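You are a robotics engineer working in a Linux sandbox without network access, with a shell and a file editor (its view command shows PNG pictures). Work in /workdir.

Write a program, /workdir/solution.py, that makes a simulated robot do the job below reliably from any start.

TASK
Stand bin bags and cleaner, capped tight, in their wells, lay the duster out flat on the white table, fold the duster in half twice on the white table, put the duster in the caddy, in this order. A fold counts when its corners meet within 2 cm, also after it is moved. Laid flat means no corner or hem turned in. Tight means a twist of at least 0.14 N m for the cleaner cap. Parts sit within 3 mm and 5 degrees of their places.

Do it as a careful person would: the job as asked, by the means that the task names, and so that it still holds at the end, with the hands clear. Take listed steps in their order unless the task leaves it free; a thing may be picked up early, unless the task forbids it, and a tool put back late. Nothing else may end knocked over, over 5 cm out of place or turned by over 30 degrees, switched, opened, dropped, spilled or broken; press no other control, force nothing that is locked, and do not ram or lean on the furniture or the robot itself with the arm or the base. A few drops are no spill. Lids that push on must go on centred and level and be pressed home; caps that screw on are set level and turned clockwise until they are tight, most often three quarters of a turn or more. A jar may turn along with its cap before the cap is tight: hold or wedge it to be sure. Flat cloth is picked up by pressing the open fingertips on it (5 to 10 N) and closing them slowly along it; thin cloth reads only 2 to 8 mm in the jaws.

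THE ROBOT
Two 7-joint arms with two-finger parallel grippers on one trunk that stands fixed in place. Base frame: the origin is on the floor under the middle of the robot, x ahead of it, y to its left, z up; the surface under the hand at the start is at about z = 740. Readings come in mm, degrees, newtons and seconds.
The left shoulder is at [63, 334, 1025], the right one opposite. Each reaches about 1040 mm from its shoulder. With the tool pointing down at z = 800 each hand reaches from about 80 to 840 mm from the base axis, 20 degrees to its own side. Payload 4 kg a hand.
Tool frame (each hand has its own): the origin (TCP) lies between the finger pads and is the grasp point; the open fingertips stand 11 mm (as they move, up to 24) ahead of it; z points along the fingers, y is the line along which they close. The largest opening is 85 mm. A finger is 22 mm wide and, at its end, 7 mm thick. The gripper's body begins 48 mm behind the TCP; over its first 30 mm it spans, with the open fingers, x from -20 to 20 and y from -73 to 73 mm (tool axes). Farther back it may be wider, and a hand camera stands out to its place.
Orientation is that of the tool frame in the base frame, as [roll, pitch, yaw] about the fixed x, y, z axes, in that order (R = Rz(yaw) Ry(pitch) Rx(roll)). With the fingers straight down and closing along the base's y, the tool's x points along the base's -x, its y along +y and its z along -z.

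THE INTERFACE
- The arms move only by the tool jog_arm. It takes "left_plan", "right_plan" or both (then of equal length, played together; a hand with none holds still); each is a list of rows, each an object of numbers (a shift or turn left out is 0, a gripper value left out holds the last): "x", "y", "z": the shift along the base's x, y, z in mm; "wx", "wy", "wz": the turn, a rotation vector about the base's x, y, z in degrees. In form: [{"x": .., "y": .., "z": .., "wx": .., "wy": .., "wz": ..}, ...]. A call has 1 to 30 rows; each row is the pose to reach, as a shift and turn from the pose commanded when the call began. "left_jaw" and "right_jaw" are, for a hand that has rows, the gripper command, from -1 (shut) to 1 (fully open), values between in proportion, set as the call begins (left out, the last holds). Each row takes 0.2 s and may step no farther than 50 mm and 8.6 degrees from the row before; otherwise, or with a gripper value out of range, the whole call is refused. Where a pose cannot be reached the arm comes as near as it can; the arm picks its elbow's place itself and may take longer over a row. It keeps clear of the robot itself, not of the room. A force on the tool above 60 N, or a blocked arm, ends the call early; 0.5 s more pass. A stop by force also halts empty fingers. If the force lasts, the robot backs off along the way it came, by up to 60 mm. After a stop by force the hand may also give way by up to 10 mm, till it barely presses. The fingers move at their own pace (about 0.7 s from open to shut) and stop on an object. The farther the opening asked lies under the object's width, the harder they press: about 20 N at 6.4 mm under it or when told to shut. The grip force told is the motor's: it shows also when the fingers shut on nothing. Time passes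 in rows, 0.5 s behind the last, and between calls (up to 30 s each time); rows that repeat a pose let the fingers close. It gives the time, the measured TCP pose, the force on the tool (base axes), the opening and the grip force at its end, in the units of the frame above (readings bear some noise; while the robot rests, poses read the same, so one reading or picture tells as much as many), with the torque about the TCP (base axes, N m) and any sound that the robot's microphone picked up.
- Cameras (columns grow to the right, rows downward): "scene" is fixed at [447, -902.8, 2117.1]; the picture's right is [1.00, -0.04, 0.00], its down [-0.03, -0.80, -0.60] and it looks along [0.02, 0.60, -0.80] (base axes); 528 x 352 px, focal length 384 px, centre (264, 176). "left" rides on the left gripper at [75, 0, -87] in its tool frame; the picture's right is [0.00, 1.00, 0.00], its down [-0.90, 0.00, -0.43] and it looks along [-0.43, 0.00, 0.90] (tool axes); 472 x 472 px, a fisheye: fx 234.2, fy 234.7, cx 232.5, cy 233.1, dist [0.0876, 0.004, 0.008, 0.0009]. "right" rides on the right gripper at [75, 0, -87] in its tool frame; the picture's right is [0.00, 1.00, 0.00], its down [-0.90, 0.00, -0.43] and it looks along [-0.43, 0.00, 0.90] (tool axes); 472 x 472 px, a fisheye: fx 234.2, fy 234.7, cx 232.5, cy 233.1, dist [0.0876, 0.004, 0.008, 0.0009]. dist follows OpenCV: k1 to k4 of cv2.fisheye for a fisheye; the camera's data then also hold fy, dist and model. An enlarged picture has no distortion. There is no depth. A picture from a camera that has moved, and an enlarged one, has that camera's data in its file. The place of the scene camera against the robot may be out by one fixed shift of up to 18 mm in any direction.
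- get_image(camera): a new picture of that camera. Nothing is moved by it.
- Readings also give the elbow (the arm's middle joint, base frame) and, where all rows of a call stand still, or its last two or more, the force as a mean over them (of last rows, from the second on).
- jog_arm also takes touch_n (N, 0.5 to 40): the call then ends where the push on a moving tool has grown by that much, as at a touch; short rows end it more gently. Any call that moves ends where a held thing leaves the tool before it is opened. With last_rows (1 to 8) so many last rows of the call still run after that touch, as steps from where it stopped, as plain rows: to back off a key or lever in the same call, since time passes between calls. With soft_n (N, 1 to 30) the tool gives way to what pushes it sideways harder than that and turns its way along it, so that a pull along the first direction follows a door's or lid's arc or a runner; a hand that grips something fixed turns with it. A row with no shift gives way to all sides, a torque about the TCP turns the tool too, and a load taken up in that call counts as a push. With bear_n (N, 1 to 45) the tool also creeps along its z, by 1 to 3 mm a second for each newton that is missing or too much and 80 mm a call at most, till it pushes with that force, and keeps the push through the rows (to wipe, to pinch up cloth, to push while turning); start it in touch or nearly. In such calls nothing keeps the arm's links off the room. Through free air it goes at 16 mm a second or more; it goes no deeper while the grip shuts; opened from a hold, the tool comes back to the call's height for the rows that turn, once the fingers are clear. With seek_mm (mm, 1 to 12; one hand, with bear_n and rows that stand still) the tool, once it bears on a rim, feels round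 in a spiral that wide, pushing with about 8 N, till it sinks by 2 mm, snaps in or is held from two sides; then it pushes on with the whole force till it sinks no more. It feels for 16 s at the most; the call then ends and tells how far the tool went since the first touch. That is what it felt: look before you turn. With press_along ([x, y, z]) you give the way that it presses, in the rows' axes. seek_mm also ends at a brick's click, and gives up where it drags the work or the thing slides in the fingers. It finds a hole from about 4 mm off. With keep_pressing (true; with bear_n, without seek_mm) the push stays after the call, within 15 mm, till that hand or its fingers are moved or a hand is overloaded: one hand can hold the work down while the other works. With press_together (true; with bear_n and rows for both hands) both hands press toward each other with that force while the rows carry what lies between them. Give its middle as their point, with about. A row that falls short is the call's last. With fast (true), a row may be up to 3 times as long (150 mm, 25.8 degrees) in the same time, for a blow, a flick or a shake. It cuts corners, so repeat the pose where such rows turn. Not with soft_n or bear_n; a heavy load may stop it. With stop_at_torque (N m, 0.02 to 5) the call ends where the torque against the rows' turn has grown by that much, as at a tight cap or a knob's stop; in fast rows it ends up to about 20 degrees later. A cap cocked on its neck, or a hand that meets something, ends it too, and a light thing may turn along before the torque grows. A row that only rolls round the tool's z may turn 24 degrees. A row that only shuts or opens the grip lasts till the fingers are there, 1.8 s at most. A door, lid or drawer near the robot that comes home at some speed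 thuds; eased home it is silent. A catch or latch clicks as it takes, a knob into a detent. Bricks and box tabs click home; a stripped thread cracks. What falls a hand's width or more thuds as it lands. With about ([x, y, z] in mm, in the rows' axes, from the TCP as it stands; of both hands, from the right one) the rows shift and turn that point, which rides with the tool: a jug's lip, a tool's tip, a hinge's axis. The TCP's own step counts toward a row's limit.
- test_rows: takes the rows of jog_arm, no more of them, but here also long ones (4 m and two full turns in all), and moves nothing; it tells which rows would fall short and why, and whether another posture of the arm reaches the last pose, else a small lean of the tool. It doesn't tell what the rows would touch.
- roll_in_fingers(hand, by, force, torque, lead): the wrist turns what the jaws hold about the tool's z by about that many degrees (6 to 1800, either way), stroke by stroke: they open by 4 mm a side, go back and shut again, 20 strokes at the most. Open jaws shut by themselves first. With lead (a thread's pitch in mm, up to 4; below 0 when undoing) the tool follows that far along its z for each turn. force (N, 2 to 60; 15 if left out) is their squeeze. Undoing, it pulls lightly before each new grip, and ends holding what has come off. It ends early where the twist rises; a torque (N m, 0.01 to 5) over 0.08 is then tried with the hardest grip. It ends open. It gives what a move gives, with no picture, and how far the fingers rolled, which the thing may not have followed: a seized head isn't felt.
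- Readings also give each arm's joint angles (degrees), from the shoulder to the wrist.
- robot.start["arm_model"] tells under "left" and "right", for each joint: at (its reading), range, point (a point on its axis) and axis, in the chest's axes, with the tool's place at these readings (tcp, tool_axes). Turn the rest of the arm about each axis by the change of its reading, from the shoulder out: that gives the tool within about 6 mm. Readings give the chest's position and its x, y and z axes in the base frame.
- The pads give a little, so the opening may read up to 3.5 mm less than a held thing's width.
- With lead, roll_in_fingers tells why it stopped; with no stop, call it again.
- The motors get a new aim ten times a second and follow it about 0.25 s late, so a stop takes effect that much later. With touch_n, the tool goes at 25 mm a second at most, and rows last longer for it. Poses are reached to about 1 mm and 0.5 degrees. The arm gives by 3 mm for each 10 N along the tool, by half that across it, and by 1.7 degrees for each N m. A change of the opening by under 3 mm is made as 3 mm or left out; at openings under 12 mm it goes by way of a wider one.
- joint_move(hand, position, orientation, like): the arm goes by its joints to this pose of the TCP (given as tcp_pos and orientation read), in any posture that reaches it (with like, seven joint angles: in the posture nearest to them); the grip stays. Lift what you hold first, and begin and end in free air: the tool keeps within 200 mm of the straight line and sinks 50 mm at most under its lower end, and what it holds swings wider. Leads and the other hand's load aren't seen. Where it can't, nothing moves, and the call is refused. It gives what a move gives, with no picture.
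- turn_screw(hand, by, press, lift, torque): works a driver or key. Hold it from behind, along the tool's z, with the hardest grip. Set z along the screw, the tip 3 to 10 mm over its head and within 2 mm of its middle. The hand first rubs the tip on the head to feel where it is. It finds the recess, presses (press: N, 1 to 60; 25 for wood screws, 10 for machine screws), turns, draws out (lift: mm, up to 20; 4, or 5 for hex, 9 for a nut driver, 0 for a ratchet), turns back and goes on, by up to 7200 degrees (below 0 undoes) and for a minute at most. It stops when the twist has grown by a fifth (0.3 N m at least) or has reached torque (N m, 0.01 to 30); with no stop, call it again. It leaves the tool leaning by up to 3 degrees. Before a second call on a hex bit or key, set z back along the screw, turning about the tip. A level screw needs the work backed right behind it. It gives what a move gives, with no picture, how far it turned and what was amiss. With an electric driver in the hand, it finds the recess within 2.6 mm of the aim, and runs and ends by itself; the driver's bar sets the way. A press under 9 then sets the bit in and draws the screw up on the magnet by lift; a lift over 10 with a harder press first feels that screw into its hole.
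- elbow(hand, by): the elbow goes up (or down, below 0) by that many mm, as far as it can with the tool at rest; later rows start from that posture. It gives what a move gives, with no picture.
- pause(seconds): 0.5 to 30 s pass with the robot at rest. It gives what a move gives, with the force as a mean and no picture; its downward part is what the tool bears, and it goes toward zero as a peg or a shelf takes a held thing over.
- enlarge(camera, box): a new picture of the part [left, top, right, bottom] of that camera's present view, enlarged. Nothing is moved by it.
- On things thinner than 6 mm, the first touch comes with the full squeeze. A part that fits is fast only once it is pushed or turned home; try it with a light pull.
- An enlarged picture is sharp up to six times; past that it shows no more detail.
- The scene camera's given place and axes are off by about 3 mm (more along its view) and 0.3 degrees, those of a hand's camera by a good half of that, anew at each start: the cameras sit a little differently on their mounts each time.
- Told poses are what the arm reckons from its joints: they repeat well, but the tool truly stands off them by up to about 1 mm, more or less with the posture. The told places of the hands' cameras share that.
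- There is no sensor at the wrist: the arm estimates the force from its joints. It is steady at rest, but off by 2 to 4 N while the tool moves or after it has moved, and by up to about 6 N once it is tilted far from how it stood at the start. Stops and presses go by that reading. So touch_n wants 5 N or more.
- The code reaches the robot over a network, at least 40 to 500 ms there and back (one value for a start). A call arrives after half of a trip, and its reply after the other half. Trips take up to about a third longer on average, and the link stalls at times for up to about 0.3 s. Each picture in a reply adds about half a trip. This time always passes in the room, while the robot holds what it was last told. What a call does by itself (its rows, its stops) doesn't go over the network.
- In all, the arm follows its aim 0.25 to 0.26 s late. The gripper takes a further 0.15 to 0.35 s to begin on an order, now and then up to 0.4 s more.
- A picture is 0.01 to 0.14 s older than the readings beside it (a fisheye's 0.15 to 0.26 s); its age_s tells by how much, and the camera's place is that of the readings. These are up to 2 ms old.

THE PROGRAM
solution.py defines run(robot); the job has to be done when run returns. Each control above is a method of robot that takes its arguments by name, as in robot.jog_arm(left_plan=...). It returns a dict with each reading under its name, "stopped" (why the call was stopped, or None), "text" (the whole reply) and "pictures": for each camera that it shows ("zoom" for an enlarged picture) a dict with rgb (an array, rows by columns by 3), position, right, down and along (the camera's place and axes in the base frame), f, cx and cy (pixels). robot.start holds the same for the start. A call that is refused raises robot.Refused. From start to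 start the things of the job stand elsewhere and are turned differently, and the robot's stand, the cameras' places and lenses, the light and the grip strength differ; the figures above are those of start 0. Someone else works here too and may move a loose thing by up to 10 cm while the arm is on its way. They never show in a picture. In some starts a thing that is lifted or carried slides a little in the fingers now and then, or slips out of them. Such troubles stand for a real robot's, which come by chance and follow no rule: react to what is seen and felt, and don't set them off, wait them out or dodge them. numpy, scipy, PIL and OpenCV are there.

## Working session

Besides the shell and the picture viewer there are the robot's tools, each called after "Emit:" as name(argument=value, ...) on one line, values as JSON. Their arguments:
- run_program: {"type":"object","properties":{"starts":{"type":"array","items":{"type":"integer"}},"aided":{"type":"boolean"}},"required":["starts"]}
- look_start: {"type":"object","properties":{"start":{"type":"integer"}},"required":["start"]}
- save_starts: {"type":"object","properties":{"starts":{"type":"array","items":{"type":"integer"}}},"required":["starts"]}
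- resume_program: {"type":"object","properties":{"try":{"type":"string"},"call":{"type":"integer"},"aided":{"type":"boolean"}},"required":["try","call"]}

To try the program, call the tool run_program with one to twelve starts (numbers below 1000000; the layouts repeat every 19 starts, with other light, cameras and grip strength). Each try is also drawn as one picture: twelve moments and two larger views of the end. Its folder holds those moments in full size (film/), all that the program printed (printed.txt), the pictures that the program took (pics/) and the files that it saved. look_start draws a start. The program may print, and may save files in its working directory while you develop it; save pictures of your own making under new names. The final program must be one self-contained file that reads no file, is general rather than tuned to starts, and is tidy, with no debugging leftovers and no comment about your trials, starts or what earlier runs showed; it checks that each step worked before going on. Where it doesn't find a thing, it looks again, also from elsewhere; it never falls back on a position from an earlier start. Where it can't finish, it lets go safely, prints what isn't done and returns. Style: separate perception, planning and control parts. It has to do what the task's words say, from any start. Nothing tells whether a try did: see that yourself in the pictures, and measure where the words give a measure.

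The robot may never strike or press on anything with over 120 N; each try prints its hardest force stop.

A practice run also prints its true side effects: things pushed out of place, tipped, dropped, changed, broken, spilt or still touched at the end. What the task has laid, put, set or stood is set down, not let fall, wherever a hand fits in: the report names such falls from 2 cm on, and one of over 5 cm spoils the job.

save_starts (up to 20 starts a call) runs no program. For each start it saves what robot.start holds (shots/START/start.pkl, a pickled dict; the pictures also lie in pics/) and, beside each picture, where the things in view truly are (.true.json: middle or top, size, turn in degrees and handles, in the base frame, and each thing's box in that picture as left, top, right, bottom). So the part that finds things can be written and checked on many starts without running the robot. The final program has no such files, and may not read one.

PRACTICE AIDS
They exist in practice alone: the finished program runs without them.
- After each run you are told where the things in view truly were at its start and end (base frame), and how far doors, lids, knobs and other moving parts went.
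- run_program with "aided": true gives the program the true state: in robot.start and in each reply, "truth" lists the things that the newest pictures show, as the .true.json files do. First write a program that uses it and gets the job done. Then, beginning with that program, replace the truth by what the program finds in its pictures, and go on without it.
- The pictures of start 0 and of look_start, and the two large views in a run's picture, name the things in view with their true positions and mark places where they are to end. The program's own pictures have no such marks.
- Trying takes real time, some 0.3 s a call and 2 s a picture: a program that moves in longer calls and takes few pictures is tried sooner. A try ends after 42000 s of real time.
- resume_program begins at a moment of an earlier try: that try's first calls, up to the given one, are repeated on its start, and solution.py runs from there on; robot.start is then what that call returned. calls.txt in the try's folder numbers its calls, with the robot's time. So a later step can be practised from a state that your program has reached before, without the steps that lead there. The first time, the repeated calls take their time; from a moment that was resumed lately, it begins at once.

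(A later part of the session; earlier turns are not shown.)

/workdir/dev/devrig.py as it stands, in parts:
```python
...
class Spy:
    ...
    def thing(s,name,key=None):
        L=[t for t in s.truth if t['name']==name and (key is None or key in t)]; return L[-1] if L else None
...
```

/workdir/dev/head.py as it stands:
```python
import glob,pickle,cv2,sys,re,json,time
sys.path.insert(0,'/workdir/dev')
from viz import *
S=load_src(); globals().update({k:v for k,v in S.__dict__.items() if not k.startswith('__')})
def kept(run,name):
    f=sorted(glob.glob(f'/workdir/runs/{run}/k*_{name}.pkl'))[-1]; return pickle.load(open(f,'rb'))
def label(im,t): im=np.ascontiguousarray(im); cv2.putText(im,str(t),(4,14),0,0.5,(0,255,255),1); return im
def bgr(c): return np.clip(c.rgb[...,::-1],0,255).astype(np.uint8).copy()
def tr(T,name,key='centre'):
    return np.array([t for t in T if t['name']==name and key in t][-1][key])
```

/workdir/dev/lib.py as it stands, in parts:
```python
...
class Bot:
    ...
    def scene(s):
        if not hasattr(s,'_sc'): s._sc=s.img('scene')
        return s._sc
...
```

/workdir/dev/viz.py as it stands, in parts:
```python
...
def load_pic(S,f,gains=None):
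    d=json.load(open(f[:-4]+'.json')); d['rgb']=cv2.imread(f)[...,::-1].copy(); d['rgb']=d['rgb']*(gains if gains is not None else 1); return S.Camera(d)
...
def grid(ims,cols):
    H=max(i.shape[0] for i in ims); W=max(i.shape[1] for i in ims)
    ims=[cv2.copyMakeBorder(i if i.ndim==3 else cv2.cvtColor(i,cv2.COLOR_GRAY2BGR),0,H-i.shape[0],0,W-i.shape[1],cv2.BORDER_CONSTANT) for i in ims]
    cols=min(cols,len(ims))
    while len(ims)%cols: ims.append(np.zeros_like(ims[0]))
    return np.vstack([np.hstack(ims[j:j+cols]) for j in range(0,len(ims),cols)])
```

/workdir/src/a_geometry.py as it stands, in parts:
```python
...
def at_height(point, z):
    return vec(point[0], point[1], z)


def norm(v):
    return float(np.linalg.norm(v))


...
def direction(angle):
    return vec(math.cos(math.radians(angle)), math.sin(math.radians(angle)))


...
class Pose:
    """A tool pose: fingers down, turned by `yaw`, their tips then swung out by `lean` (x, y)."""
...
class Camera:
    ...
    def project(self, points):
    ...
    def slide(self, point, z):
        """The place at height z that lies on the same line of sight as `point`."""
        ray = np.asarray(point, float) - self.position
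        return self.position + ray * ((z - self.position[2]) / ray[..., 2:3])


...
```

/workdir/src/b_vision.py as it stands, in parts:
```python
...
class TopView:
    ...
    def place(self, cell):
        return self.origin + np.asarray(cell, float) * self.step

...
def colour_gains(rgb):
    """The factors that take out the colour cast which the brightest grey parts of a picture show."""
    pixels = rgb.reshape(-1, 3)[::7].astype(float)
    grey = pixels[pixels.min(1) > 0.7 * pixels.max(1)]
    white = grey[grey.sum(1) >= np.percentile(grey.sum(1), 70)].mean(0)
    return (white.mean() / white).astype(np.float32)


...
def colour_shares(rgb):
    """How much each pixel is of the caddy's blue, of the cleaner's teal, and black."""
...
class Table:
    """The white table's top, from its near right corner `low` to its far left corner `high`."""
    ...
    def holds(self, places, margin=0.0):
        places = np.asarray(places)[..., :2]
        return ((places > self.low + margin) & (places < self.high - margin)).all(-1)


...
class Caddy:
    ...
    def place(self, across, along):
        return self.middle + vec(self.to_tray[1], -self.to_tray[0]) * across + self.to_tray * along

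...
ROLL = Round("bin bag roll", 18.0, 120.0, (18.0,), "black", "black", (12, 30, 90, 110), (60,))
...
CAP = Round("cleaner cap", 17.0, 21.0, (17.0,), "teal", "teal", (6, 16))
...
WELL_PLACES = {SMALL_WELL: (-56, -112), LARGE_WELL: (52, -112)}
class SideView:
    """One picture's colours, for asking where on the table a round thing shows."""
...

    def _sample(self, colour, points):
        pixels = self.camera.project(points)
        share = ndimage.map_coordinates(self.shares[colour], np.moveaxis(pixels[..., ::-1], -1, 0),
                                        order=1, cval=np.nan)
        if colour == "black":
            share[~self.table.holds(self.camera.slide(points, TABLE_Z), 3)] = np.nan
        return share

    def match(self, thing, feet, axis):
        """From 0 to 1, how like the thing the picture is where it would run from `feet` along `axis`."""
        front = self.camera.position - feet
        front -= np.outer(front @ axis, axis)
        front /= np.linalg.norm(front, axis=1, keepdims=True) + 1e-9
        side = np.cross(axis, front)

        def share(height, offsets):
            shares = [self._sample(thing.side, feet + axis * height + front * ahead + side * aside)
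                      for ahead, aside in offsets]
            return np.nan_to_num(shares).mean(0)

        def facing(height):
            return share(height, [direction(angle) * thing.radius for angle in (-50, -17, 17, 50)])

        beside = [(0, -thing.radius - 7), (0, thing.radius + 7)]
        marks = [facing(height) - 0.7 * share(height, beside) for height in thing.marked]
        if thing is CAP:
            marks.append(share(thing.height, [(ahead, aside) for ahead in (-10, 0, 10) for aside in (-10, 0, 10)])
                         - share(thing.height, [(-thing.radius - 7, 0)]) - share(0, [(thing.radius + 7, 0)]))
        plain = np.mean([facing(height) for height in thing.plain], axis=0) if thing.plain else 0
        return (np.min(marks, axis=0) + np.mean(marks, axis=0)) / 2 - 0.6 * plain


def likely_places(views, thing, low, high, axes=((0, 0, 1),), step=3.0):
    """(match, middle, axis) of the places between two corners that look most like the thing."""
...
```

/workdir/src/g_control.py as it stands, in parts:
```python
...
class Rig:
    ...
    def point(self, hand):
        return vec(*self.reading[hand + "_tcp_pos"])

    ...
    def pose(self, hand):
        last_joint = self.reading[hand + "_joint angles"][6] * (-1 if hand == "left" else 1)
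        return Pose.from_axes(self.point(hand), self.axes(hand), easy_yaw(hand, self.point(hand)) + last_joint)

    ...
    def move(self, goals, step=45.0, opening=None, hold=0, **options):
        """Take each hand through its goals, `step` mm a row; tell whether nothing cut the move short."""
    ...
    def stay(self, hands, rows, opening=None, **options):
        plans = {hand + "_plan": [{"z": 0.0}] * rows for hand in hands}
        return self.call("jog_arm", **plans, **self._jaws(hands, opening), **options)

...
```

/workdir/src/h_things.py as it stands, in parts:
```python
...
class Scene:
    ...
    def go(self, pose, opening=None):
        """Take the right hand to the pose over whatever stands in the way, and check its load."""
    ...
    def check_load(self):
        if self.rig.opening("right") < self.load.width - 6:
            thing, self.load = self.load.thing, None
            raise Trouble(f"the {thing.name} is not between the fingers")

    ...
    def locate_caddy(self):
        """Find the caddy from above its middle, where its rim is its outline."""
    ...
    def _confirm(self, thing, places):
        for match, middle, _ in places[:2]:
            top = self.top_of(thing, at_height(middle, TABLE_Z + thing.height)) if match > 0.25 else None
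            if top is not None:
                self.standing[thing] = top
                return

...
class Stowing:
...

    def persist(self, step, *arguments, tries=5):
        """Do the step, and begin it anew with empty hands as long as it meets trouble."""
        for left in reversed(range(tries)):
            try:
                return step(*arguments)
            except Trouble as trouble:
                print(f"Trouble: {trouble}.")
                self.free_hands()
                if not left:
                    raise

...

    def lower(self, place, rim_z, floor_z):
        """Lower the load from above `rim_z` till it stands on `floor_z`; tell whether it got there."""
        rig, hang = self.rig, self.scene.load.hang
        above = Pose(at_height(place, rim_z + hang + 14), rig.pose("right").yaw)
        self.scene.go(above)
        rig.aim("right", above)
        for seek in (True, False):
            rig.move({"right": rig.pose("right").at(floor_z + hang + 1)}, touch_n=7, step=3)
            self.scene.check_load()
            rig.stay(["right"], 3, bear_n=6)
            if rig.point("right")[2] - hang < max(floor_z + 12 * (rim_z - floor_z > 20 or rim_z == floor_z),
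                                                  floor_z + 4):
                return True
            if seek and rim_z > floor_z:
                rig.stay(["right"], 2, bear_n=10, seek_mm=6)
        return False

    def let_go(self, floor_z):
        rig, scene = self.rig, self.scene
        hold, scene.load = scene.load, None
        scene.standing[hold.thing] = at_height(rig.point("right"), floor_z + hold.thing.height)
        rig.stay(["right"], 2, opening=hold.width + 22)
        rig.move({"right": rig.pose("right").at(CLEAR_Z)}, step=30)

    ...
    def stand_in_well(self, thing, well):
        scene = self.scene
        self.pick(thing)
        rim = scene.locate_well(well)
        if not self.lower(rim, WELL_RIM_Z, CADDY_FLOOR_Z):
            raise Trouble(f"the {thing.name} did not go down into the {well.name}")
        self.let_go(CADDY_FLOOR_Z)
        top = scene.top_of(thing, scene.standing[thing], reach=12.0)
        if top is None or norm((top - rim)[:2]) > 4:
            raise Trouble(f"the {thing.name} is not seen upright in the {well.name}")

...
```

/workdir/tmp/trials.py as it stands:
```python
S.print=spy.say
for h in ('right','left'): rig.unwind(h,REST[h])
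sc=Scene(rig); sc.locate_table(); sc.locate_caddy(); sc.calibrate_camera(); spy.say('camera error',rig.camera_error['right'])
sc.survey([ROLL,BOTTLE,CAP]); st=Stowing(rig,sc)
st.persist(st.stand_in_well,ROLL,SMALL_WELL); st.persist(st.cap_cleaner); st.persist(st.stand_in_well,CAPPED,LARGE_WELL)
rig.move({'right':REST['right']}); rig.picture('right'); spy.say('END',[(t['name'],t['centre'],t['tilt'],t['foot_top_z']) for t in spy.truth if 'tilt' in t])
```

```bash
cd /workdir; cat dev/exp3.py dev/exp4.py
```

```text
from exp2 import *
import exp2
DOWN=[0,0,-1]
def bear(rig,hands,f):
    for k in range(4):
        rig.stay(hands,4,bear_n=f,press_along=DOWN)
        if all(rig.force(h)[2]>f-3 for h in hands): break
def jaw(pin,inw,yaw,o,a):
    """inner pad's tip at pin; outer finger lower by lean a"""
    r=math.radians(a); d=np.append(-inw*math.cos(r),-math.sin(r))
    return tips_pose(pin+d*o/2,yaw,inw*a,o)
def slide_jaws(rig,G,seq,f):
    """G: hand->(pin,inw,yaw); seq of (asked opening, width, lean)"""
    for oo,w,a in seq:
        goals={}
        for h,(pin,inw,yaw) in G.items():
            now=rig.pose(h); o=rig.opening(h); r=math.radians(now.lean@inw)
            here=now.point+now.axes[:,2]*ahead(o)+np.append(inw*math.cos(r),math.sin(r))*o/2
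            q=jaw(at_height(pin,here[2]),inw,yaw,w,a); goals[h]=[now.toward(q,0.15),now.toward(q,0.6),q]
        rig.move(goals,opening=oo,bear_n=f,press_along=DOWN)
def grip(rig,spy,E,s,layers,f=7,gap=8,ims=None,yaws={}):
    o=s+gap; G={}; P={}
    drop={1:0,2:4,4:12}[layers]; w_end={1:6,2:10,4:16}[layers]
    lean=lambda w: math.degrees(math.asin(min(drop/(w+7),0.38)))
    for h,(e,inw) in E.items():
        G[h]=(at_height(e[:2]+inw*s,742+4*layers),inw,yaws.get(h,yaw_closing_along(h,e,inw))); P[h]=jaw(*G[h],o,lean(o))
    rig.move({h:[rig.pose(h).at(860),p.at(860),p.at(810),p] for h,p in P.items()},opening=o,step=[45,45,45,25])
    bear(rig,P,f); spy.say('down',[rig.point(h)[2]-ahead(o) for h in P],spy.duster())
    if ims is not None:
        for h in P: own(rig,h,'down',ims)
    ws=[w_end+(o-w_end)*k for k in (0.66,0.33)]
    slide_jaws(rig,G,[(w,w,lean(w)) for w in ws]+[(0,w_end,lean(w_end))],f)
    spy.say('pinched',[(rig.opening(h),rig.point(h).round(1).tolist()) for h in P],spy.duster())
    if ims is not None:
        for h in P: own(rig,h,f'shut {rig.opening(h)}',ims)
    rig.move({h:rig.pose(h).shifted(*(G[h][1]*4),12) for h in P},step=12)
    return G
def pinned_release(rig,spy,D,o,ims=None,f=5,a=10):
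    """D: hand-> forward direction; the rear finger pins"""
    bear(rig,D,f); spy.say('pinned',[rig.point(h).round(1).tolist() for h in D],spy.duster()); G={}
    for h,d in D.items():
        p=rig.pose(h); G[h]=(p.point+p.axes[:,2]*24-np.append(d,0)*rig.opening(h)/2,-d,p.yaw)
    slide_jaws(rig,G,[(w,w,-a) for w in (22,45,o)],f); spy.say('opened',spy.duster())
    if ims is not None:
        for h in D: own(rig,h,'open',ims)
    rig.move({h:[rig.pose(h).shifted(z=15),rig.pose(h).shifted(z=70)] for h in D},step=[8,20]); spy.say('lifted',spy.duster())
def err(spy):
    C=np.array(spy.thing('duster')['own_corners'])[:,:2]; return (C-C[2]).round().tolist(), round(max(norm(a-b) for a in C for b in C))
def fold1(rig,spy,ims,s=44,skew=8,inset=22,ids=(0,1,2,3),H=85):
    C=corners(rig,spy)[list(ids)]; side=unit(C[0][:2]-C[1][:2]); inw=vec(side[1],-side[0])
    grip(rig,spy,{'left':(C[0][:2]-side*inset,inw),'right':(C[1][:2]+side*inset,inw)},s,1)
    C=corners(rig,spy)[list(ids)]
    T={'left':at_height(C[3][:2]-side*(inset+skew)-inw*s,753),'right':at_height(C[2][:2]+side*(inset-skew)-inw*s,753)}
    rig.move({h:arc(rig.pose(h),T[h],H,lean=inw*10) for h in T},step=40,hold=1); spy.say('over',spy.duster())
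    pinned_release(rig,spy,{h:inw for h in T},70,ims)
    spy.show('top',top(rig,spy,'fold1')); C=corners(rig,spy)[list(ids)]; spy.say('FOLD1',(C[0]-C[3]).round(),(C[1]-C[2]).round())
def fold2(rig,spy,ims,s=54,ids=(0,1,2,3),off=50,H=85):
    C=corners(rig,spy)[list(ids)]; A=C[3][:2]; inw=unit(C[2][:2]-A); side=vec(inw[1],-inw[0])
    if side[0]>0: side=-side
    grip(rig,spy,{'left':(A+side*off,inw)},s,2,ims=ims)
    C=corners(rig,spy)[list(ids)]; B=C[2][:2]
    rig.move({'left':arc(rig.pose('left'),at_height(B+side*off-inw*s,764),H,lean=inw*10)},step=40,hold=1); spy.say('over',spy.duster())
    pinned_release(rig,spy,{'left':inw},80,ims)
    spy.show('top',top(rig,spy,'fold2')); C=corners(rig,spy)[list(ids)]; spy.say('FOLD2',(C-C[2]).round().tolist())
def transfer(rig,spy,ims,e,inw,goal,s=62,f=9,h='right'):
    """goal: where e is to end"""
    G=grip(rig,spy,{h:(e,inw)},s,4,f=f,ims=ims); at=rig.pose(h); i3=np.append(inw,0); yaw=G[h][2]
    T=lambda p,lean: tips_pose(p,yaw,inw*lean,0)
    p0=G[h][0]; p1=at_height(goal+inw*s,760)
    rig.move({h:[T(p0+i3*25+vec(0,0,50),15),T(p0+i3*70+vec(0,0,100),5),T(p0+i3*70+vec(0,0,160),0)]},step=25); spy.say('hang',rig.opening(h),spy.duster())
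    rig.move({h:[T(p1+i3*72+vec(0,0,160),0),T(p1+i3*72+vec(0,0,95),15),T(p1+i3*40+vec(0,0,50),25),T(p1+vec(0,0,6),17)]},step=[40,25,15,15],hold=1); spy.say('laid',spy.duster()); own(rig,h,'laid',ims)
    bear(rig,[h],6); lean=lambda w: math.degrees(math.asin(min(7/(w+7),0.3)))
    slide_jaws(rig,{h:(p1,inw,yaw)},[(w,w,lean(w)) for w in (30,50,68)],6); spy.say('opened',spy.duster())
    rig.move({h:[rig.pose(h).shifted(z=15),rig.pose(h).shifted(z=150)]},step=[8,30]); spy.say('lifted',spy.duster())
    spy.show('top',top(rig,spy,'tray',h=h)); C=corners(rig,spy); spy.say('TRAY',(C-C[2]).round().tolist())
def loop_edge(rig,spy,h='right'):
    centre=at_height(spy.thing('duster')['centre'],755)
    rig.move({h:[rig.pose(h).at(900),viewing_pose(h,centre,330)]},opening=85)
    v=ClothView([rig.close_up(h,centre,120)],centre,120,755,0.7); o=v.outline(); mid=(o.min(0)+o.max(0))/2
    band=o[abs(o[:,0]-mid[0])<12]; spy.say('pack',o.min(0).round(),o.max(0).round()); return vec(mid[0],band[:,1].max()),band[:,1].max()-band[:,1].min()
def transfer2(rig,spy,ims,e,inw,goal,length,s=60,f=8,h='right'):
    """goal: where e is to end"""
    G=grip(rig,spy,{h:(e,inw)},s,4,f=f,ims=ims); at=rig.pose(h); i3=np.append(inw,0); yaw=G[h][2]
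    T=lambda p,lean: tips_pose(p,yaw,inw*lean,0); R=length-s
    p0=G[h][0]; p1=at_height(goal+inw*s,760)
    rig.move({h:[T(p0+i3*15+vec(0,0,45),20),T(p0+i3*40+vec(0,0,85),20),T(p0+i3*40+vec(0,0,R+60),20)]},step=25); spy.say('hang',rig.opening(h),rig.point(h),spy.duster()); own(rig,h,'hang',ims)
    rig.move({h:[T(p1+i3*35+vec(0,0,R+60),25),T(p1+i3*35+vec(0,0,R-10),25)]},step=[40,25]); spy.say('touch',rig.point(h),spy.duster())
    rig.move({h:[T(p1+i3*15+vec(0,0,35),25),T(p1+vec(0,0,6),17)]},step=15,hold=1); spy.say('laid',spy.duster()); own(rig,h,'laid',ims)
    bear(rig,[h],6); lean=lambda w: math.degrees(math.asin(min(7/(w+7),0.3)))
    slide_jaws(rig,{h:(p1,inw,yaw)},[(w,w,lean(w)) for w in (35,70)],6); spy.say('opened',spy.duster())
    rig.move({h:[rig.pose(h).shifted(z=15),rig.pose(h).shifted(z=150)]},step=[8,30]); spy.say('lifted',spy.duster())
    spy.show('top',top(rig,spy,'tray',h=h)); C=corners(rig,spy); spy.say('TRAY',(C-C[2]).round().tolist())
def transfer3(rig,spy,ims,e,inw,tray,s=62,f=9,h='right'):
    G=grip(rig,spy,{h:(e,inw)},s,4,f=f,ims=ims); i3=np.append(inw,0); yaw=G[h][2]
    T=lambda p,lean: tips_pose(p,yaw,inw*lean,0)
    p0=G[h][0]; Q=lambda along,z,lean: T(at_height(tray+inw*along,z),lean)
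    rig.move({h:[T(p0+i3*10+vec(0,0,45),22)]},step=20); spy.say('up',rig.opening(h),spy.duster()); own(rig,h,'up',ims)
    rig.move({h:[Q(150,825,25),Q(85,815,25)]},step=20); spy.say('rim',rig.opening(h),spy.duster())
    rig.move({h:[Q(20,775,25),Q(-25,765,22)]},step=15,hold=1); spy.say('laid',spy.duster()); own(rig,h,'laid',ims)
    bear(rig,[h],7); lean=lambda w: math.degrees(math.asin(min(10/(w+7),0.38)))
    slide_jaws(rig,{h:(at_height(tray+inw*-5,0),inw,yaw)},[(w,w,lean(w)) for w in (35,66)],7); spy.say('opened',spy.duster())
    rig.move({h:[rig.pose(h).shifted(z=15),rig.pose(h).shifted(z=150)]},step=[8,30]); spy.say('lifted',spy.duster())
    spy.show('top',top(rig,spy,'tray',h=h)); C=corners(rig,spy); spy.say('TRAY',(C-C[2]).round().tolist())
def run(robot):
    spy=Spy(robot); rig=Rig(spy); ims=[]
    try:
        rig.stay(['left'],1); rig.picture('left')
        exec(open('/workdir/tmp/trials.py').read(),{**globals(),**locals()})
    except Exception: spy.say(traceback.format_exc())
    if ims: spy.show('own',grid(ims,5))
from exp3 import *
def order(C):
    m=C[:,:2].mean(0); a=[wrap(heading(c[:2]-m)) for c in C]
    return [int(np.argmin([abs(wrap(x-t)) for x in a])) for t in (135,-135,-45,45)]  # near-left, near-right, far-right, far-left
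def rel(spy,ids,base): 
    C=np.array(spy.thing('duster')['own_corners'])[ids]; return (C-C[base]).round().astype(int).tolist(), round(max(norm(a[:2]-b[:2]) for a in C for b in C))
def fold1(rig,spy,ims,ids,s=44,skew=8,inset=22,H=85):
    C=corners(rig,spy)[ids]; side=unit(C[0][:2]-C[1][:2]); inw=vec(side[1],-side[0])
    grip(rig,spy,{'left':(C[0][:2]-side*inset,inw),'right':(C[1][:2]+side*inset,inw)},s,1)
    def T():
        C=corners(rig,spy)[ids]
        return {'left':at_height(C[3][:2]-side*(inset-skew)-inw*s,753),'right':at_height(C[2][:2]+side*(inset+skew)-inw*s,753)}
    W={h:arc(rig.pose(h),t,H,lean=inw*10) for h,t in T().items()}
    rig.move({h:w[:8] for h,w in W.items()},step=40,hold=1); spy.say('near',spy.duster())
    rig.move({h:tips_pose(t,W[h][-1].yaw,inw*10,0) for h,t in T().items()},step=20,hold=1); spy.say('over',spy.duster())
    pinned_release(rig,spy,{h:inw for h in HANDS},70)
    spy.show('top',top(rig,spy,'fold1')); C=corners(rig,spy)[ids]; spy.say('FOLD1',(C[0]-C[3]).round(),(C[1]-C[2]).round())
def fold2(rig,spy,ims,ids,s=54,short=12,off=35,H=85,h='left'):
    C=corners(rig,spy)[ids]; A=C[2][:2]; inw=unit(C[3][:2]-A); side=vec(inw[1],-inw[0])
    if side[0]>0: side=-side
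    grip(rig,spy,{h:(A+side*off,inw)},s,2,ims=ims)
    T=lambda: at_height(corners(rig,spy)[ids][3][:2]+side*off-inw*(s-short),764)
    W=arc(rig.pose(h),T(),H,lean=inw*10)
    rig.move({h:W[:8]},step=40,hold=1); spy.say('near',spy.duster()); own(rig,h,'near',ims)
    rig.move({h:tips_pose(T(),W[-1].yaw,inw*10,0)},step=20,hold=1); spy.say('over',spy.duster())
    pinned_release(rig,spy,{h:inw},80,ims)
    spy.show('top',top(rig,spy,'fold2')); spy.say('FOLD2',rel(spy,ids,3))
def pack_edge(rig,spy,h='right'):
    centre=at_height(spy.thing('duster')['centre'],755)
    rig.move({'left':[rig.pose('left').at(950),Pose(vec(430,400,950),180)]})
    rig.move({h:[rig.pose(h).at(900),viewing_pose(h,centre,330)]},opening=85)
    v=ClothView([rig.close_up(h,centre,130)],centre,130,755,0.7); o=v.outline(); mid=(o.min(0)+o.max(0))/2
    band=o[(abs(o[:,0]-mid[0])<40)&(o[:,1]<mid[1])]; k=np.polyfit(band[:,0]-mid[0],band[:,1],1)
    spy.say('pack',o.min(0).round(),o.max(0).round(),k); return vec(mid[0],k[1]),unit(vec(-k[0],1))
def transfer4(rig,spy,ims,ids,e,inw,tray,s=50,back=-25,h='right'):
    G=grip(rig,spy,{h:(e,inw)},s,4,f=8,ims=ims); yaw=G[h][2]; p0=G[h][0]; spy.say('GRIPPED',rel(spy,ids,3))
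    u=vec(0,1); Q=lambda along,z,lean: tips_pose(at_height(tray+u*along,z),yaw,u*lean,0)
    rig.move({h:[Q(175,810,0),Q(100,805,back)]},step=20); spy.say('rim',rig.opening(h),spy.duster()); own(rig,h,'rim',ims)
    rig.move({h:[Q(30,790,back),Q(-15,770,back)]},step=15,hold=1); spy.say('in',rel(spy,ids,3),spy.duster())
    rig.move({h:[Q(-35,764,20)]},step=15,hold=1); spy.say('laid',rel(spy,ids,3),spy.duster())
    bear(rig,[h],7); lean=lambda w: math.degrees(math.asin(min(10/(w+7),0.38)))
    slide_jaws(rig,{h:(at_height(tray+u*-20,0),inw,yaw)},[(w,w,lean(w)) for w in (35,60)],7); spy.say('opened',spy.duster())
    rig.move({h:[rig.pose(h).shifted(z=15),rig.pose(h).shifted(z=150)]},step=[8,30])
    spy.show('top',top(rig,spy,'tray',h=h)); spy.say('TRAY',rel(spy,ids,3))
def run(robot):
    spy=Spy(robot); rig=Rig(spy); ims=[]
    try:
        rig.stay(['left'],1); rig.picture('left')
        exec(open('/workdir/tmp/trials.py').read(),{**globals(),**locals()})
    except Exception: spy.say(traceback.format_exc())
    if ims: spy.show('own',grid(ims,5))
def settle(rig,hands,f):
    for k in range(5):
        z={h:rig.point(h)[2] for h in hands}; rig.stay(hands,3,bear_n=f,press_along=DOWN)
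        if all(rig.force(h)[2]>f-3 and z[h]-rig.point(h)[2]<2.5 for h in hands): break
def release2(rig,spy,D,o,ims=None,f=10):
    settle(rig,D,f); spy.say('pinned',[(rig.point(h).round(1).tolist(),rig.force(h)[2]) for h in D],spy.duster())
    rig.stay(D,2,opening=o,bear_n=f,press_along=DOWN); spy.say('opened',[(rig.point(h).round(1).tolist(),rig.force(h)[2]) for h in D],spy.duster())
    if ims is not None:
        for h in D: own(rig,h,'open',ims)
    rig.move({h:[rig.pose(h).shifted(z=12),rig.pose(h).shifted(*(d*10),25),rig.pose(h).shifted(*(d*30),70)] for h,d in D.items()},step=[8,8,20]); spy.say('lifted',spy.duster())
```

```bash
cd /workdir; grep -v '^    c' runs/031_start16/log.txt | cut -c1-220 | head -40; ls runs/031_start16/pics | head -60 | tr '\n' ' '
```

```text
[4 t=18 r=23] find_table Table(low=array([ 402., -612.]), high=array([982., 588.]))
[7 t=20 r=30] fit_caddy Caddy(middle=array([ 670.5 , -318.75]), to_tray=array([6.123234e-17, 1.000000e+00]))
[9 t=24 r=37] find_rims ('small well', [616.7, -432.4], 0.95)
[11 t=31 r=47] find_rims ('small well', [613.0, -430.9], 0.89)
[11 t=31 r=47] camera error [ 0.5974176  -1.93033104  0.        ]
[23 t=42 r=68] likely_places ('bin bag roll', [(0.24, [110.0, 299.0]), (0.23, [134.0, 458.0]), (0.2, [-1.0, -1.0])])
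[23 t=42 r=68] likely_places ('cleaner bottle', [(0.74, [-2.0, -1.0]), (0.37, [19.0, 107.0]), (0.2, [16.0, 53.0])])
[25 t=47 r=75] find_rims ('cleaner bottle', [-0.5, 0.3], 0.9)
[25 t=47 r=76] likely_places ('cleaner cap', [(0.92, [-1.0, -2.0]), (0.22, [-28.0, -98.0]), (0.19, [-67.0, -212.0])])
[27 t=50 r=81] find_rims ('cleaner cap', [-0.1, -0.4], 0.97)
[39 t=62 r=104] likely_places ('bin bag roll', [(0.24, [110.0, 299.0]), (0.23, [134.0, 458.0]), (0.2, [-1.0, -1.0])])
[51 t=75 r=129] likely_places ('bin bag roll', [(0.24, [110.0, 299.0]), (0.23, [-1.0, -1.0]), (0.23, [134.0, 458.0])])
[63 t=91 r=157] likely_places ('bin bag roll', [(0.23, [107.0, 263.0]), (0.23, [134.0, 458.0]), (0.2, [-4.0, -1.0])])
[75 t=103 r=178] likely_places ('bin bag roll', [(0.23, [107.0, 263.0]), (0.23, [134.0, 458.0]), (0.2, [-4.0, -1.0])])
[87 t=115 r=203] likely_places ('bin bag roll', [(0.23, [107.0, 263.0]), (0.23, [134.0, 458.0]), (0.22, [-1.0, -1.0])])
[87 t=115 r=203] Trouble: the bin bag roll was not found standing on the table.
[100 t=132 r=234] likely_places ('bin bag roll', [(0.23, [134.0, 458.0]), (0.23, [110.0, 299.0]), (0.2, [-4.0, -1.0])])
[112 t=144 r=257] likely_places ('bin bag roll', [(0.23, [134.0, 458.0]), (0.23, [110.0, 299.0]), (0.2, [212.0, 332.0])])
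[124 t=156 r=279] likely_places ('bin bag roll', [(0.23, [134.0, 458.0]), (0.23, [110.0, 299.0]), (0.22, [-1.0, -1.0])])
[124 t=156 r=279] Trouble: the bin bag roll was not found standing on the table.
[137 t=172 r=307] likely_places ('bin bag roll', [(0.21, [134.0, 458.0]), (0.2, [-4.0, -1.0]), (0.19, [-22.0, 470.0])])
[149 t=184 r=329] likely_places ('bin bag roll', [(0.21, [134.0, 458.0]), (0.2, [-4.0, -1.0]), (0.2, [212.0, 332.0])])
[161 t=197 r=354] likely_places ('bin bag roll', [(0.21, [134.0, 458.0]), (0.21, [-1.0, -1.0]), (0.2, [-1.0, 47.0])])
[161 t=197 r=354] Trouble: the bin bag roll was not found standing on the table.
[174 t=214 r=384] likely_places ('bin bag roll', [(0.23, [134.0, 458.0]), (0.21, [107.0, 263.0]), (0.2, [-4.0, -1.0])])
[186 t=226 r=407] likely_places ('bin bag roll', [(0.23, [134.0, 458.0]), (0.21, [107.0, 263.0]), (0.2, [-4.0, -1.0])])
[198 t=239 r=430] likely_places ('bin bag roll', [(0.23, [134.0, 458.0]), (0.22, [-1.0, -1.0]), (0.21, [107.0, 263.0])])
[198 t=239 r=430] Trouble: the bin bag roll was not found standing on the table.
[211 t=256 r=455] likely_places ('bin bag roll', [(0.27, [134.0, 458.0]), (0.21, [107.0, 263.0]), (0.2, [110.0, 299.0])])
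[213 t=258 r=459] find_rims ('bin bag roll', [128.4, 466.8], 0.0)
[215 t=261 r=463] find_rims ('bin bag roll', [123.7, 461.3], 0.17)
[227 t=272 r=482] likely_places ('bin bag roll', [(0.27, [134.0, 458.0]), (0.21, [107.0, 263.0]), (0.2, [212.0, 332.0])])
[229 t=278 r=489] find_rims ('bin bag roll', [131.1, 468.4], 0.0)
[231 t=281 r=493] find_rims ('bin bag roll', [122.4, 460.9], 0.18)
[243 t=292 r=518] likely_places ('bin bag roll', [(0.27, [134.0, 458.0]), (0.22, [-1.0, -1.0]), (0.21, [107.0, 263.0])])
[245 t=298 r=528] find_rims ('bin bag roll', [115.1, 452.1], 0.18)
[247 t=301 r=533] find_rims ('bin bag roll', [121.3, 443.5], 0.18)
[247 t=301 r=533] Trouble: the bin bag roll was not found standing on the table.
[248 t=303 r=536] Traceback (most recent call last):
  File "/workdir/dev/exp5.py", line 17, in run
000_left.json 000_left.png 000_right.json 000_right.png 000_scene.json 000_scene.png 006_left.json 006_left.png 008_right.json 008_right.png 009_zoom.json 009_zoom.png 012_zoom.json 012_zoom.png 015_zoom.json 015_zoom.png 017_zoom.json 017_zoom.png 018_zoom.json 018_zoom.png 021_zoom.json 021_zoom.png 022_zoom.json 022_zoom.png 024_zoom.json 024_zoom.png 025_zoom.json 025_zoom.png 028_zoom.json 028_zoom.png 029_zoom.json 029_zoom.png 032_zoom.json 032_zoom.png 034_zoom.json 034_zoom.png 037_zoom.json 037_zoom.png 038_zoom.json 038_zoom.png 040_zoom.json 040_zoom.png 041_zoom.json 041_zoom.png 044_zoom.json 044_zoom.png 045_zoom.json 045_zoom.png 047_zoom.json 047_zoom.png 048_zoom.json 048_zoom.png 051_zoom.json 051_zoom.png 052_zoom.json 052_zoom.png 054_zoom.json 054_zoom.png 055_zoom.json 055_zoom.png 
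```

```bash
cd /workdir; cat > tmp/t2.py <<'E'
exec(open('/workdir/dev/head.py').read())
d='/workdir/runs/031_start16/pics/'
g=colour_gains(cv2.imread(d+'008_right.png')[...,::-1]); print(g)
ims=[]
for n in ('017','018','021','022'):
    c=load_pic(S,d+n+'_zoom.png',g); sh=colour_shares(c.rgb); print(c.rgb.shape,np.percentile(c.rgb[...,1],85))
    ims.append(cv2.resize(bgr(c),(370,370))); 
for n in ('017','018','021','022'):
    c=load_pic(S,d+n+'_zoom.png',g); sh=colour_shares(c.rgb)
    ims.append(cv2.resize((np.dstack([sh['blue'],sh['teal'],sh['black']])*255).astype(np.uint8),(370,370)))
cv2.imwrite('tmp/a.png',grid(ims,4))
E
python3 tmp/t2.py
```

```text
[1.0040797 0.9913738 1.0046598]
(472, 472, 3) 164.56805
(472, 472, 3) 169.52492
(472, 472, 3) 134.82683
(472, 472, 3) 166.5508
```

View /workdir/tmp/a.png

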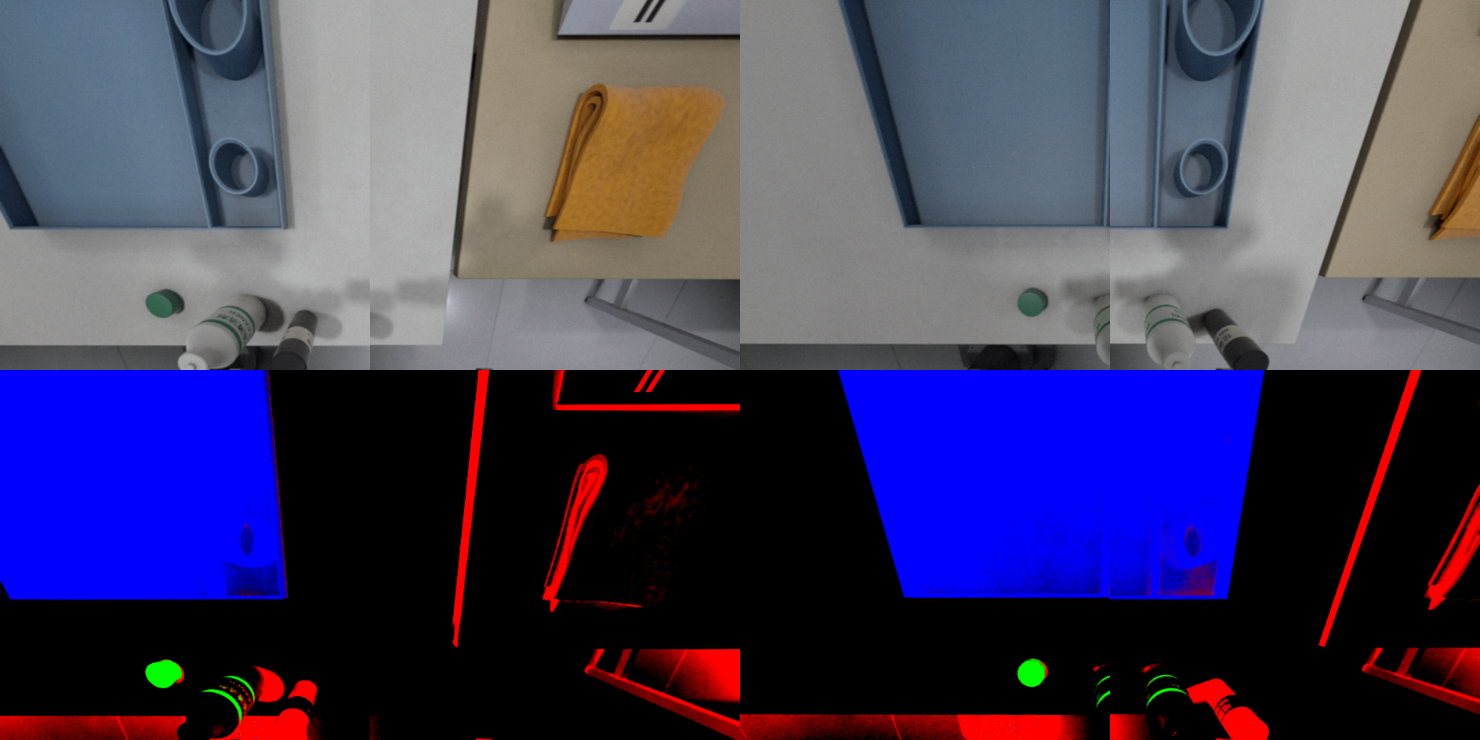

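```bash
cd /workdir; python3 - <<'E'
import re
p='src/b_vision.py'; s=open(p).read()
old=s[s.index("    def _sample(self, colour, points):"):s.index("        if thing is CAP:")]
new='''    def _sample(self, colour, points, against_table):
        pixels = self.camera.project(points)
        share = ndimage.map_coordinates(self.shares[colour], np.moveaxis(pixels[..., ::-1], -1, 0), order=1)
        if colour == "black" and against_table:
            share *= self.table.holds(self.camera.slide(points, TABLE_Z), 3)
        return share

    def match(self, thing, feet, axis):
        """From 0 to 1, how like the thing the picture is where it would run from `feet` along `axis`."""
        front = self.camera.position - feet
        front -= np.outer(front @ axis, axis)
        front /= np.linalg.norm(front, axis=1, keepdims=True) + 1e-9
        side = np.cross(axis, front)

        def share(height, offsets, against_table=True):
            return np.mean([self._sample(thing.side, feet + axis * height + front * ahead + side * aside,
                                         against_table) for ahead, aside in offsets], axis=0)

        def facing(height):
            return share(height, [direction(angle) * thing.radius for angle in (-50, -17, 17, 50)],
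                         against_table=height * axis[2] < 20)

        beside = [(0, -thing.radius - 7), (0, thing.radius + 7)]
        marks = [facing(height) - 0.7 * share(height, beside) for height in thing.marked]
'''
s=s.replace(old,new); open(p,'w').write(s)
p='src/h_things.py'; s=open(p).read()
s=s.replace("for match, middle, _ in places[:2]:","for match, middle, _ in places[:3]:")
old=s[s.index("    def lower(self"):s.index("    def let_go(self")]
new='''    def lower(self, place, rim_z, floor_z):
        """Lower the load past `rim_z` till it stands on `floor_z`; tell whether it got over halfway."""
        rig, hang = self.rig, self.scene.load.hang
        above = Pose(at_height(place, rim_z + hang + 14), rig.pose("right").yaw)
        self.scene.go(above)
        rig.aim("right", above)
        for seek in (rim_z > floor_z, False):
            rig.move({"right": rig.pose("right").at(floor_z + hang + 1)}, touch_n=7, step=3)
            self.scene.check_load()
            rig.stay(["right"], 3, bear_n=6)
            if rig.point("right")[2] - hang < max((rim_z + floor_z) / 2, TABLE_Z + 12):
                return True
            if seek:
                rig.stay(["right"], 2, bear_n=10, seek_mm=6)
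        return False

'''
s=s.replace(old,new)
s=s.replace('''        if top is None or norm((top - rim)[:2]) > 4:
''','''        scene.locate_caddy()
        if top is None or norm(top[:2] - scene.caddy.place(*WELL_PLACES[well])) > 10:
''')
open(p,'w').write(s)
E
cat > tmp/t2.py <<'E'
exec(open('/workdir/dev/head.py').read())
d='/workdir/runs/031_start16/pics/'
g=colour_gains(cv2.imread(d+'008_right.png')[...,::-1]); T=Table(vec(402,-612),vec(982,588))
V=[SideView(load_pic(S,d+n+'_zoom.png',g),T) for n in ('017','018','021','022','024','025','028','029')]
print([(round(m,2),p.round()) for m,p,_ in likely_places(V,ROLL,T.low,T.low+vec(520,820))])
E
python3 tmp/t2.py; sed -i 's/tries=5):/tries=3):/' src/h_things.py; grep -v '^    c' runs/031_start18/log.txt | cut -c1-200 | head -20; grep -E '^    c(3[0-9]) ' runs/031_start18/log.txt | cut -c1-260
```

```text
[(0.82, array([ 438., -480.,  800.])), (0.62, array([423., -15., 800.])), (0.46, array([429., -45., 800.]))]
[4 t=18 r=31] find_table Table(low=array([ 298., -558.]), high=array([878., 642.]))
[7 t=20 r=36] fit_caddy Caddy(middle=array([ 570.25, -270.  ]), to_tray=array([6.123234e-17, 1.000000e+00]))
[9 t=24 r=42] find_rims ('small well', [515.8, -381.9], 0.94)
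[11 t=30 r=53] find_rims ('small well', [514.5, -382.0], 0.91)
[11 t=30 r=53] camera error [-0.10245647 -0.61014422  0.        ]
[23 t=40 r=75] likely_places ('bin bag roll', [(0.72, [-2.0, 4.0]), (0.2, [67.0, -68.0]), (0.19, [43.0, -89.0])])
[25 t=43 r=80] find_rims ('bin bag roll', [0.8, 0.5], 0.97)
[25 t=43 r=80] likely_places ('cleaner bottle', [(0.85, [-1.0, -3.0]), (0.42, [-22.0, -162.0]), (0.34, [-28.0, -192.0])])
[27 t=46 r=86] find_rims ('cleaner bottle', [-0.0, -0.0], 0.9)
[27 t=46 r=86] likely_places ('cleaner cap', [(0.98, [-2.0, -3.0]), (0.25, [4.0, 132.0]), (0.22, [25.0, 159.0])])
[29 t=49 r=91] find_rims ('cleaner cap', [-0.0, 0.9], 0.98)
[31 t=52 r=97] find_rims ('bin bag roll', [0.5, -0.6], 0.97)
[38 t=65 r=117] Trouble: the bin bag roll is not between the fingers.
[51 t=76 r=137] likely_places ('bin bag roll', [(0.23, [-15.0, 2.0]), (0.23, [15.0, 11.0]), (0.19, [-57.0, -16.0])])
[63 t=86 r=156] likely_places ('bin bag roll', [(0.23, [-15.0, 2.0]), (0.23, [207.0, 68.0]), (0.23, [15.0, 11.0])])
[75 t=98 r=180] likely_places ('bin bag roll', [(0.24, [39.0, 11.0]), (0.23, [-15.0, 2.0]), (0.23, [207.0, 68.0])])
[75 t=98 r=180] Trouble: the bin bag roll was not found standing on the table.
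[88 t=114 r=209] likely_places ('bin bag roll', [(0.27, [-15.0, 2.0]), (0.2, [99.0, 35.0]), (0.2, [12.0, 17.0])])
[90 t=117 r=214] find_rims ('bin bag roll', [-30.1, -15.0], 0.0)
[92 t=119 r=218] find_rims ('bin bag roll', [-29.6, -7.9], 0.0)
    c30 t=52.5 jog_arm right_jaw=1.0 |r n=14 p=[327.7,-69.1,947.3] f=[-1.2,-0.4,1.4] tz=0.03 o=85.2 g=0.0 j=[23,18,-27,108,10,57,-54] # 
    c32 t=54.9 jog_arm right_jaw=0.46 |r n=8 p=[402.9,-70.5,895.4] f=[0.6,-0.9,1.0] tz=0.17 o=62.4 g=0.2 j=[17,30,-29,102,17,53,-23] # 
    c33 t=55.6 jog_arm  |r n=1 p=[402.7,-70.6,895.5] f=[1.2,-0.1,0.9] tz=0.11 o=62.4 g=0.1 j=[17,29,-29,102,18,53,-24] # 
    c34 t=56.4 jog_arm  |r n=1 p=[402.8,-70.5,894.5] f=[1.6,-0.8,1.3] tz=0.19 o=62.4 g=0.0 j=[17,30,-29,102,17,53,-23] # 
    c35 t=57.1 jog_arm  |r n=1 p=[401.9,-70.9,895.5] f=[0.3,0.7,1.2] tz=0.02 o=62.4 g=0.0 j=[17,29,-29,102,18,53,-24] # 
    c36 t=60.0 jog_arm touch_n=10 |r n=2 p=[402.3,-70.8,837.5] f=[-0.6,0.4,1.8] tz=0.23 o=62.0 g=0.0 j=[19,35,-26,106,21,44,-26] # 
    c37 t=61.7 jog_arm right_jaw=-1.0 |r n=3 p=[402.2,-70.9,837.5] f=[-0.5,0.1,1.6] tz=0.25 o=35.6 g=22.4 j=[19,35,-26,106,21,44,-26] # 
    c38 t=64.6 jog_arm  |r n=20 p=[469.6,-212.8,924.5] f=[-0.7,0.7,0.4] tz=0.02 o=23.2 g=1.6 j=[8,24,-10,100,5,56,-62] !! stopped in row 13 (right hand): the held thing left the tool; the commanded pose is now the measured one # 
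    c39 t=65.9 jog_arm  |r n=4 p=[469.5,-212.9,959.7] f=[0.1,-0.6,-0.2] tz=-0.18 o=0.0 g=18.2 j=[8,22,-10,97,4,62,-62] # 
```

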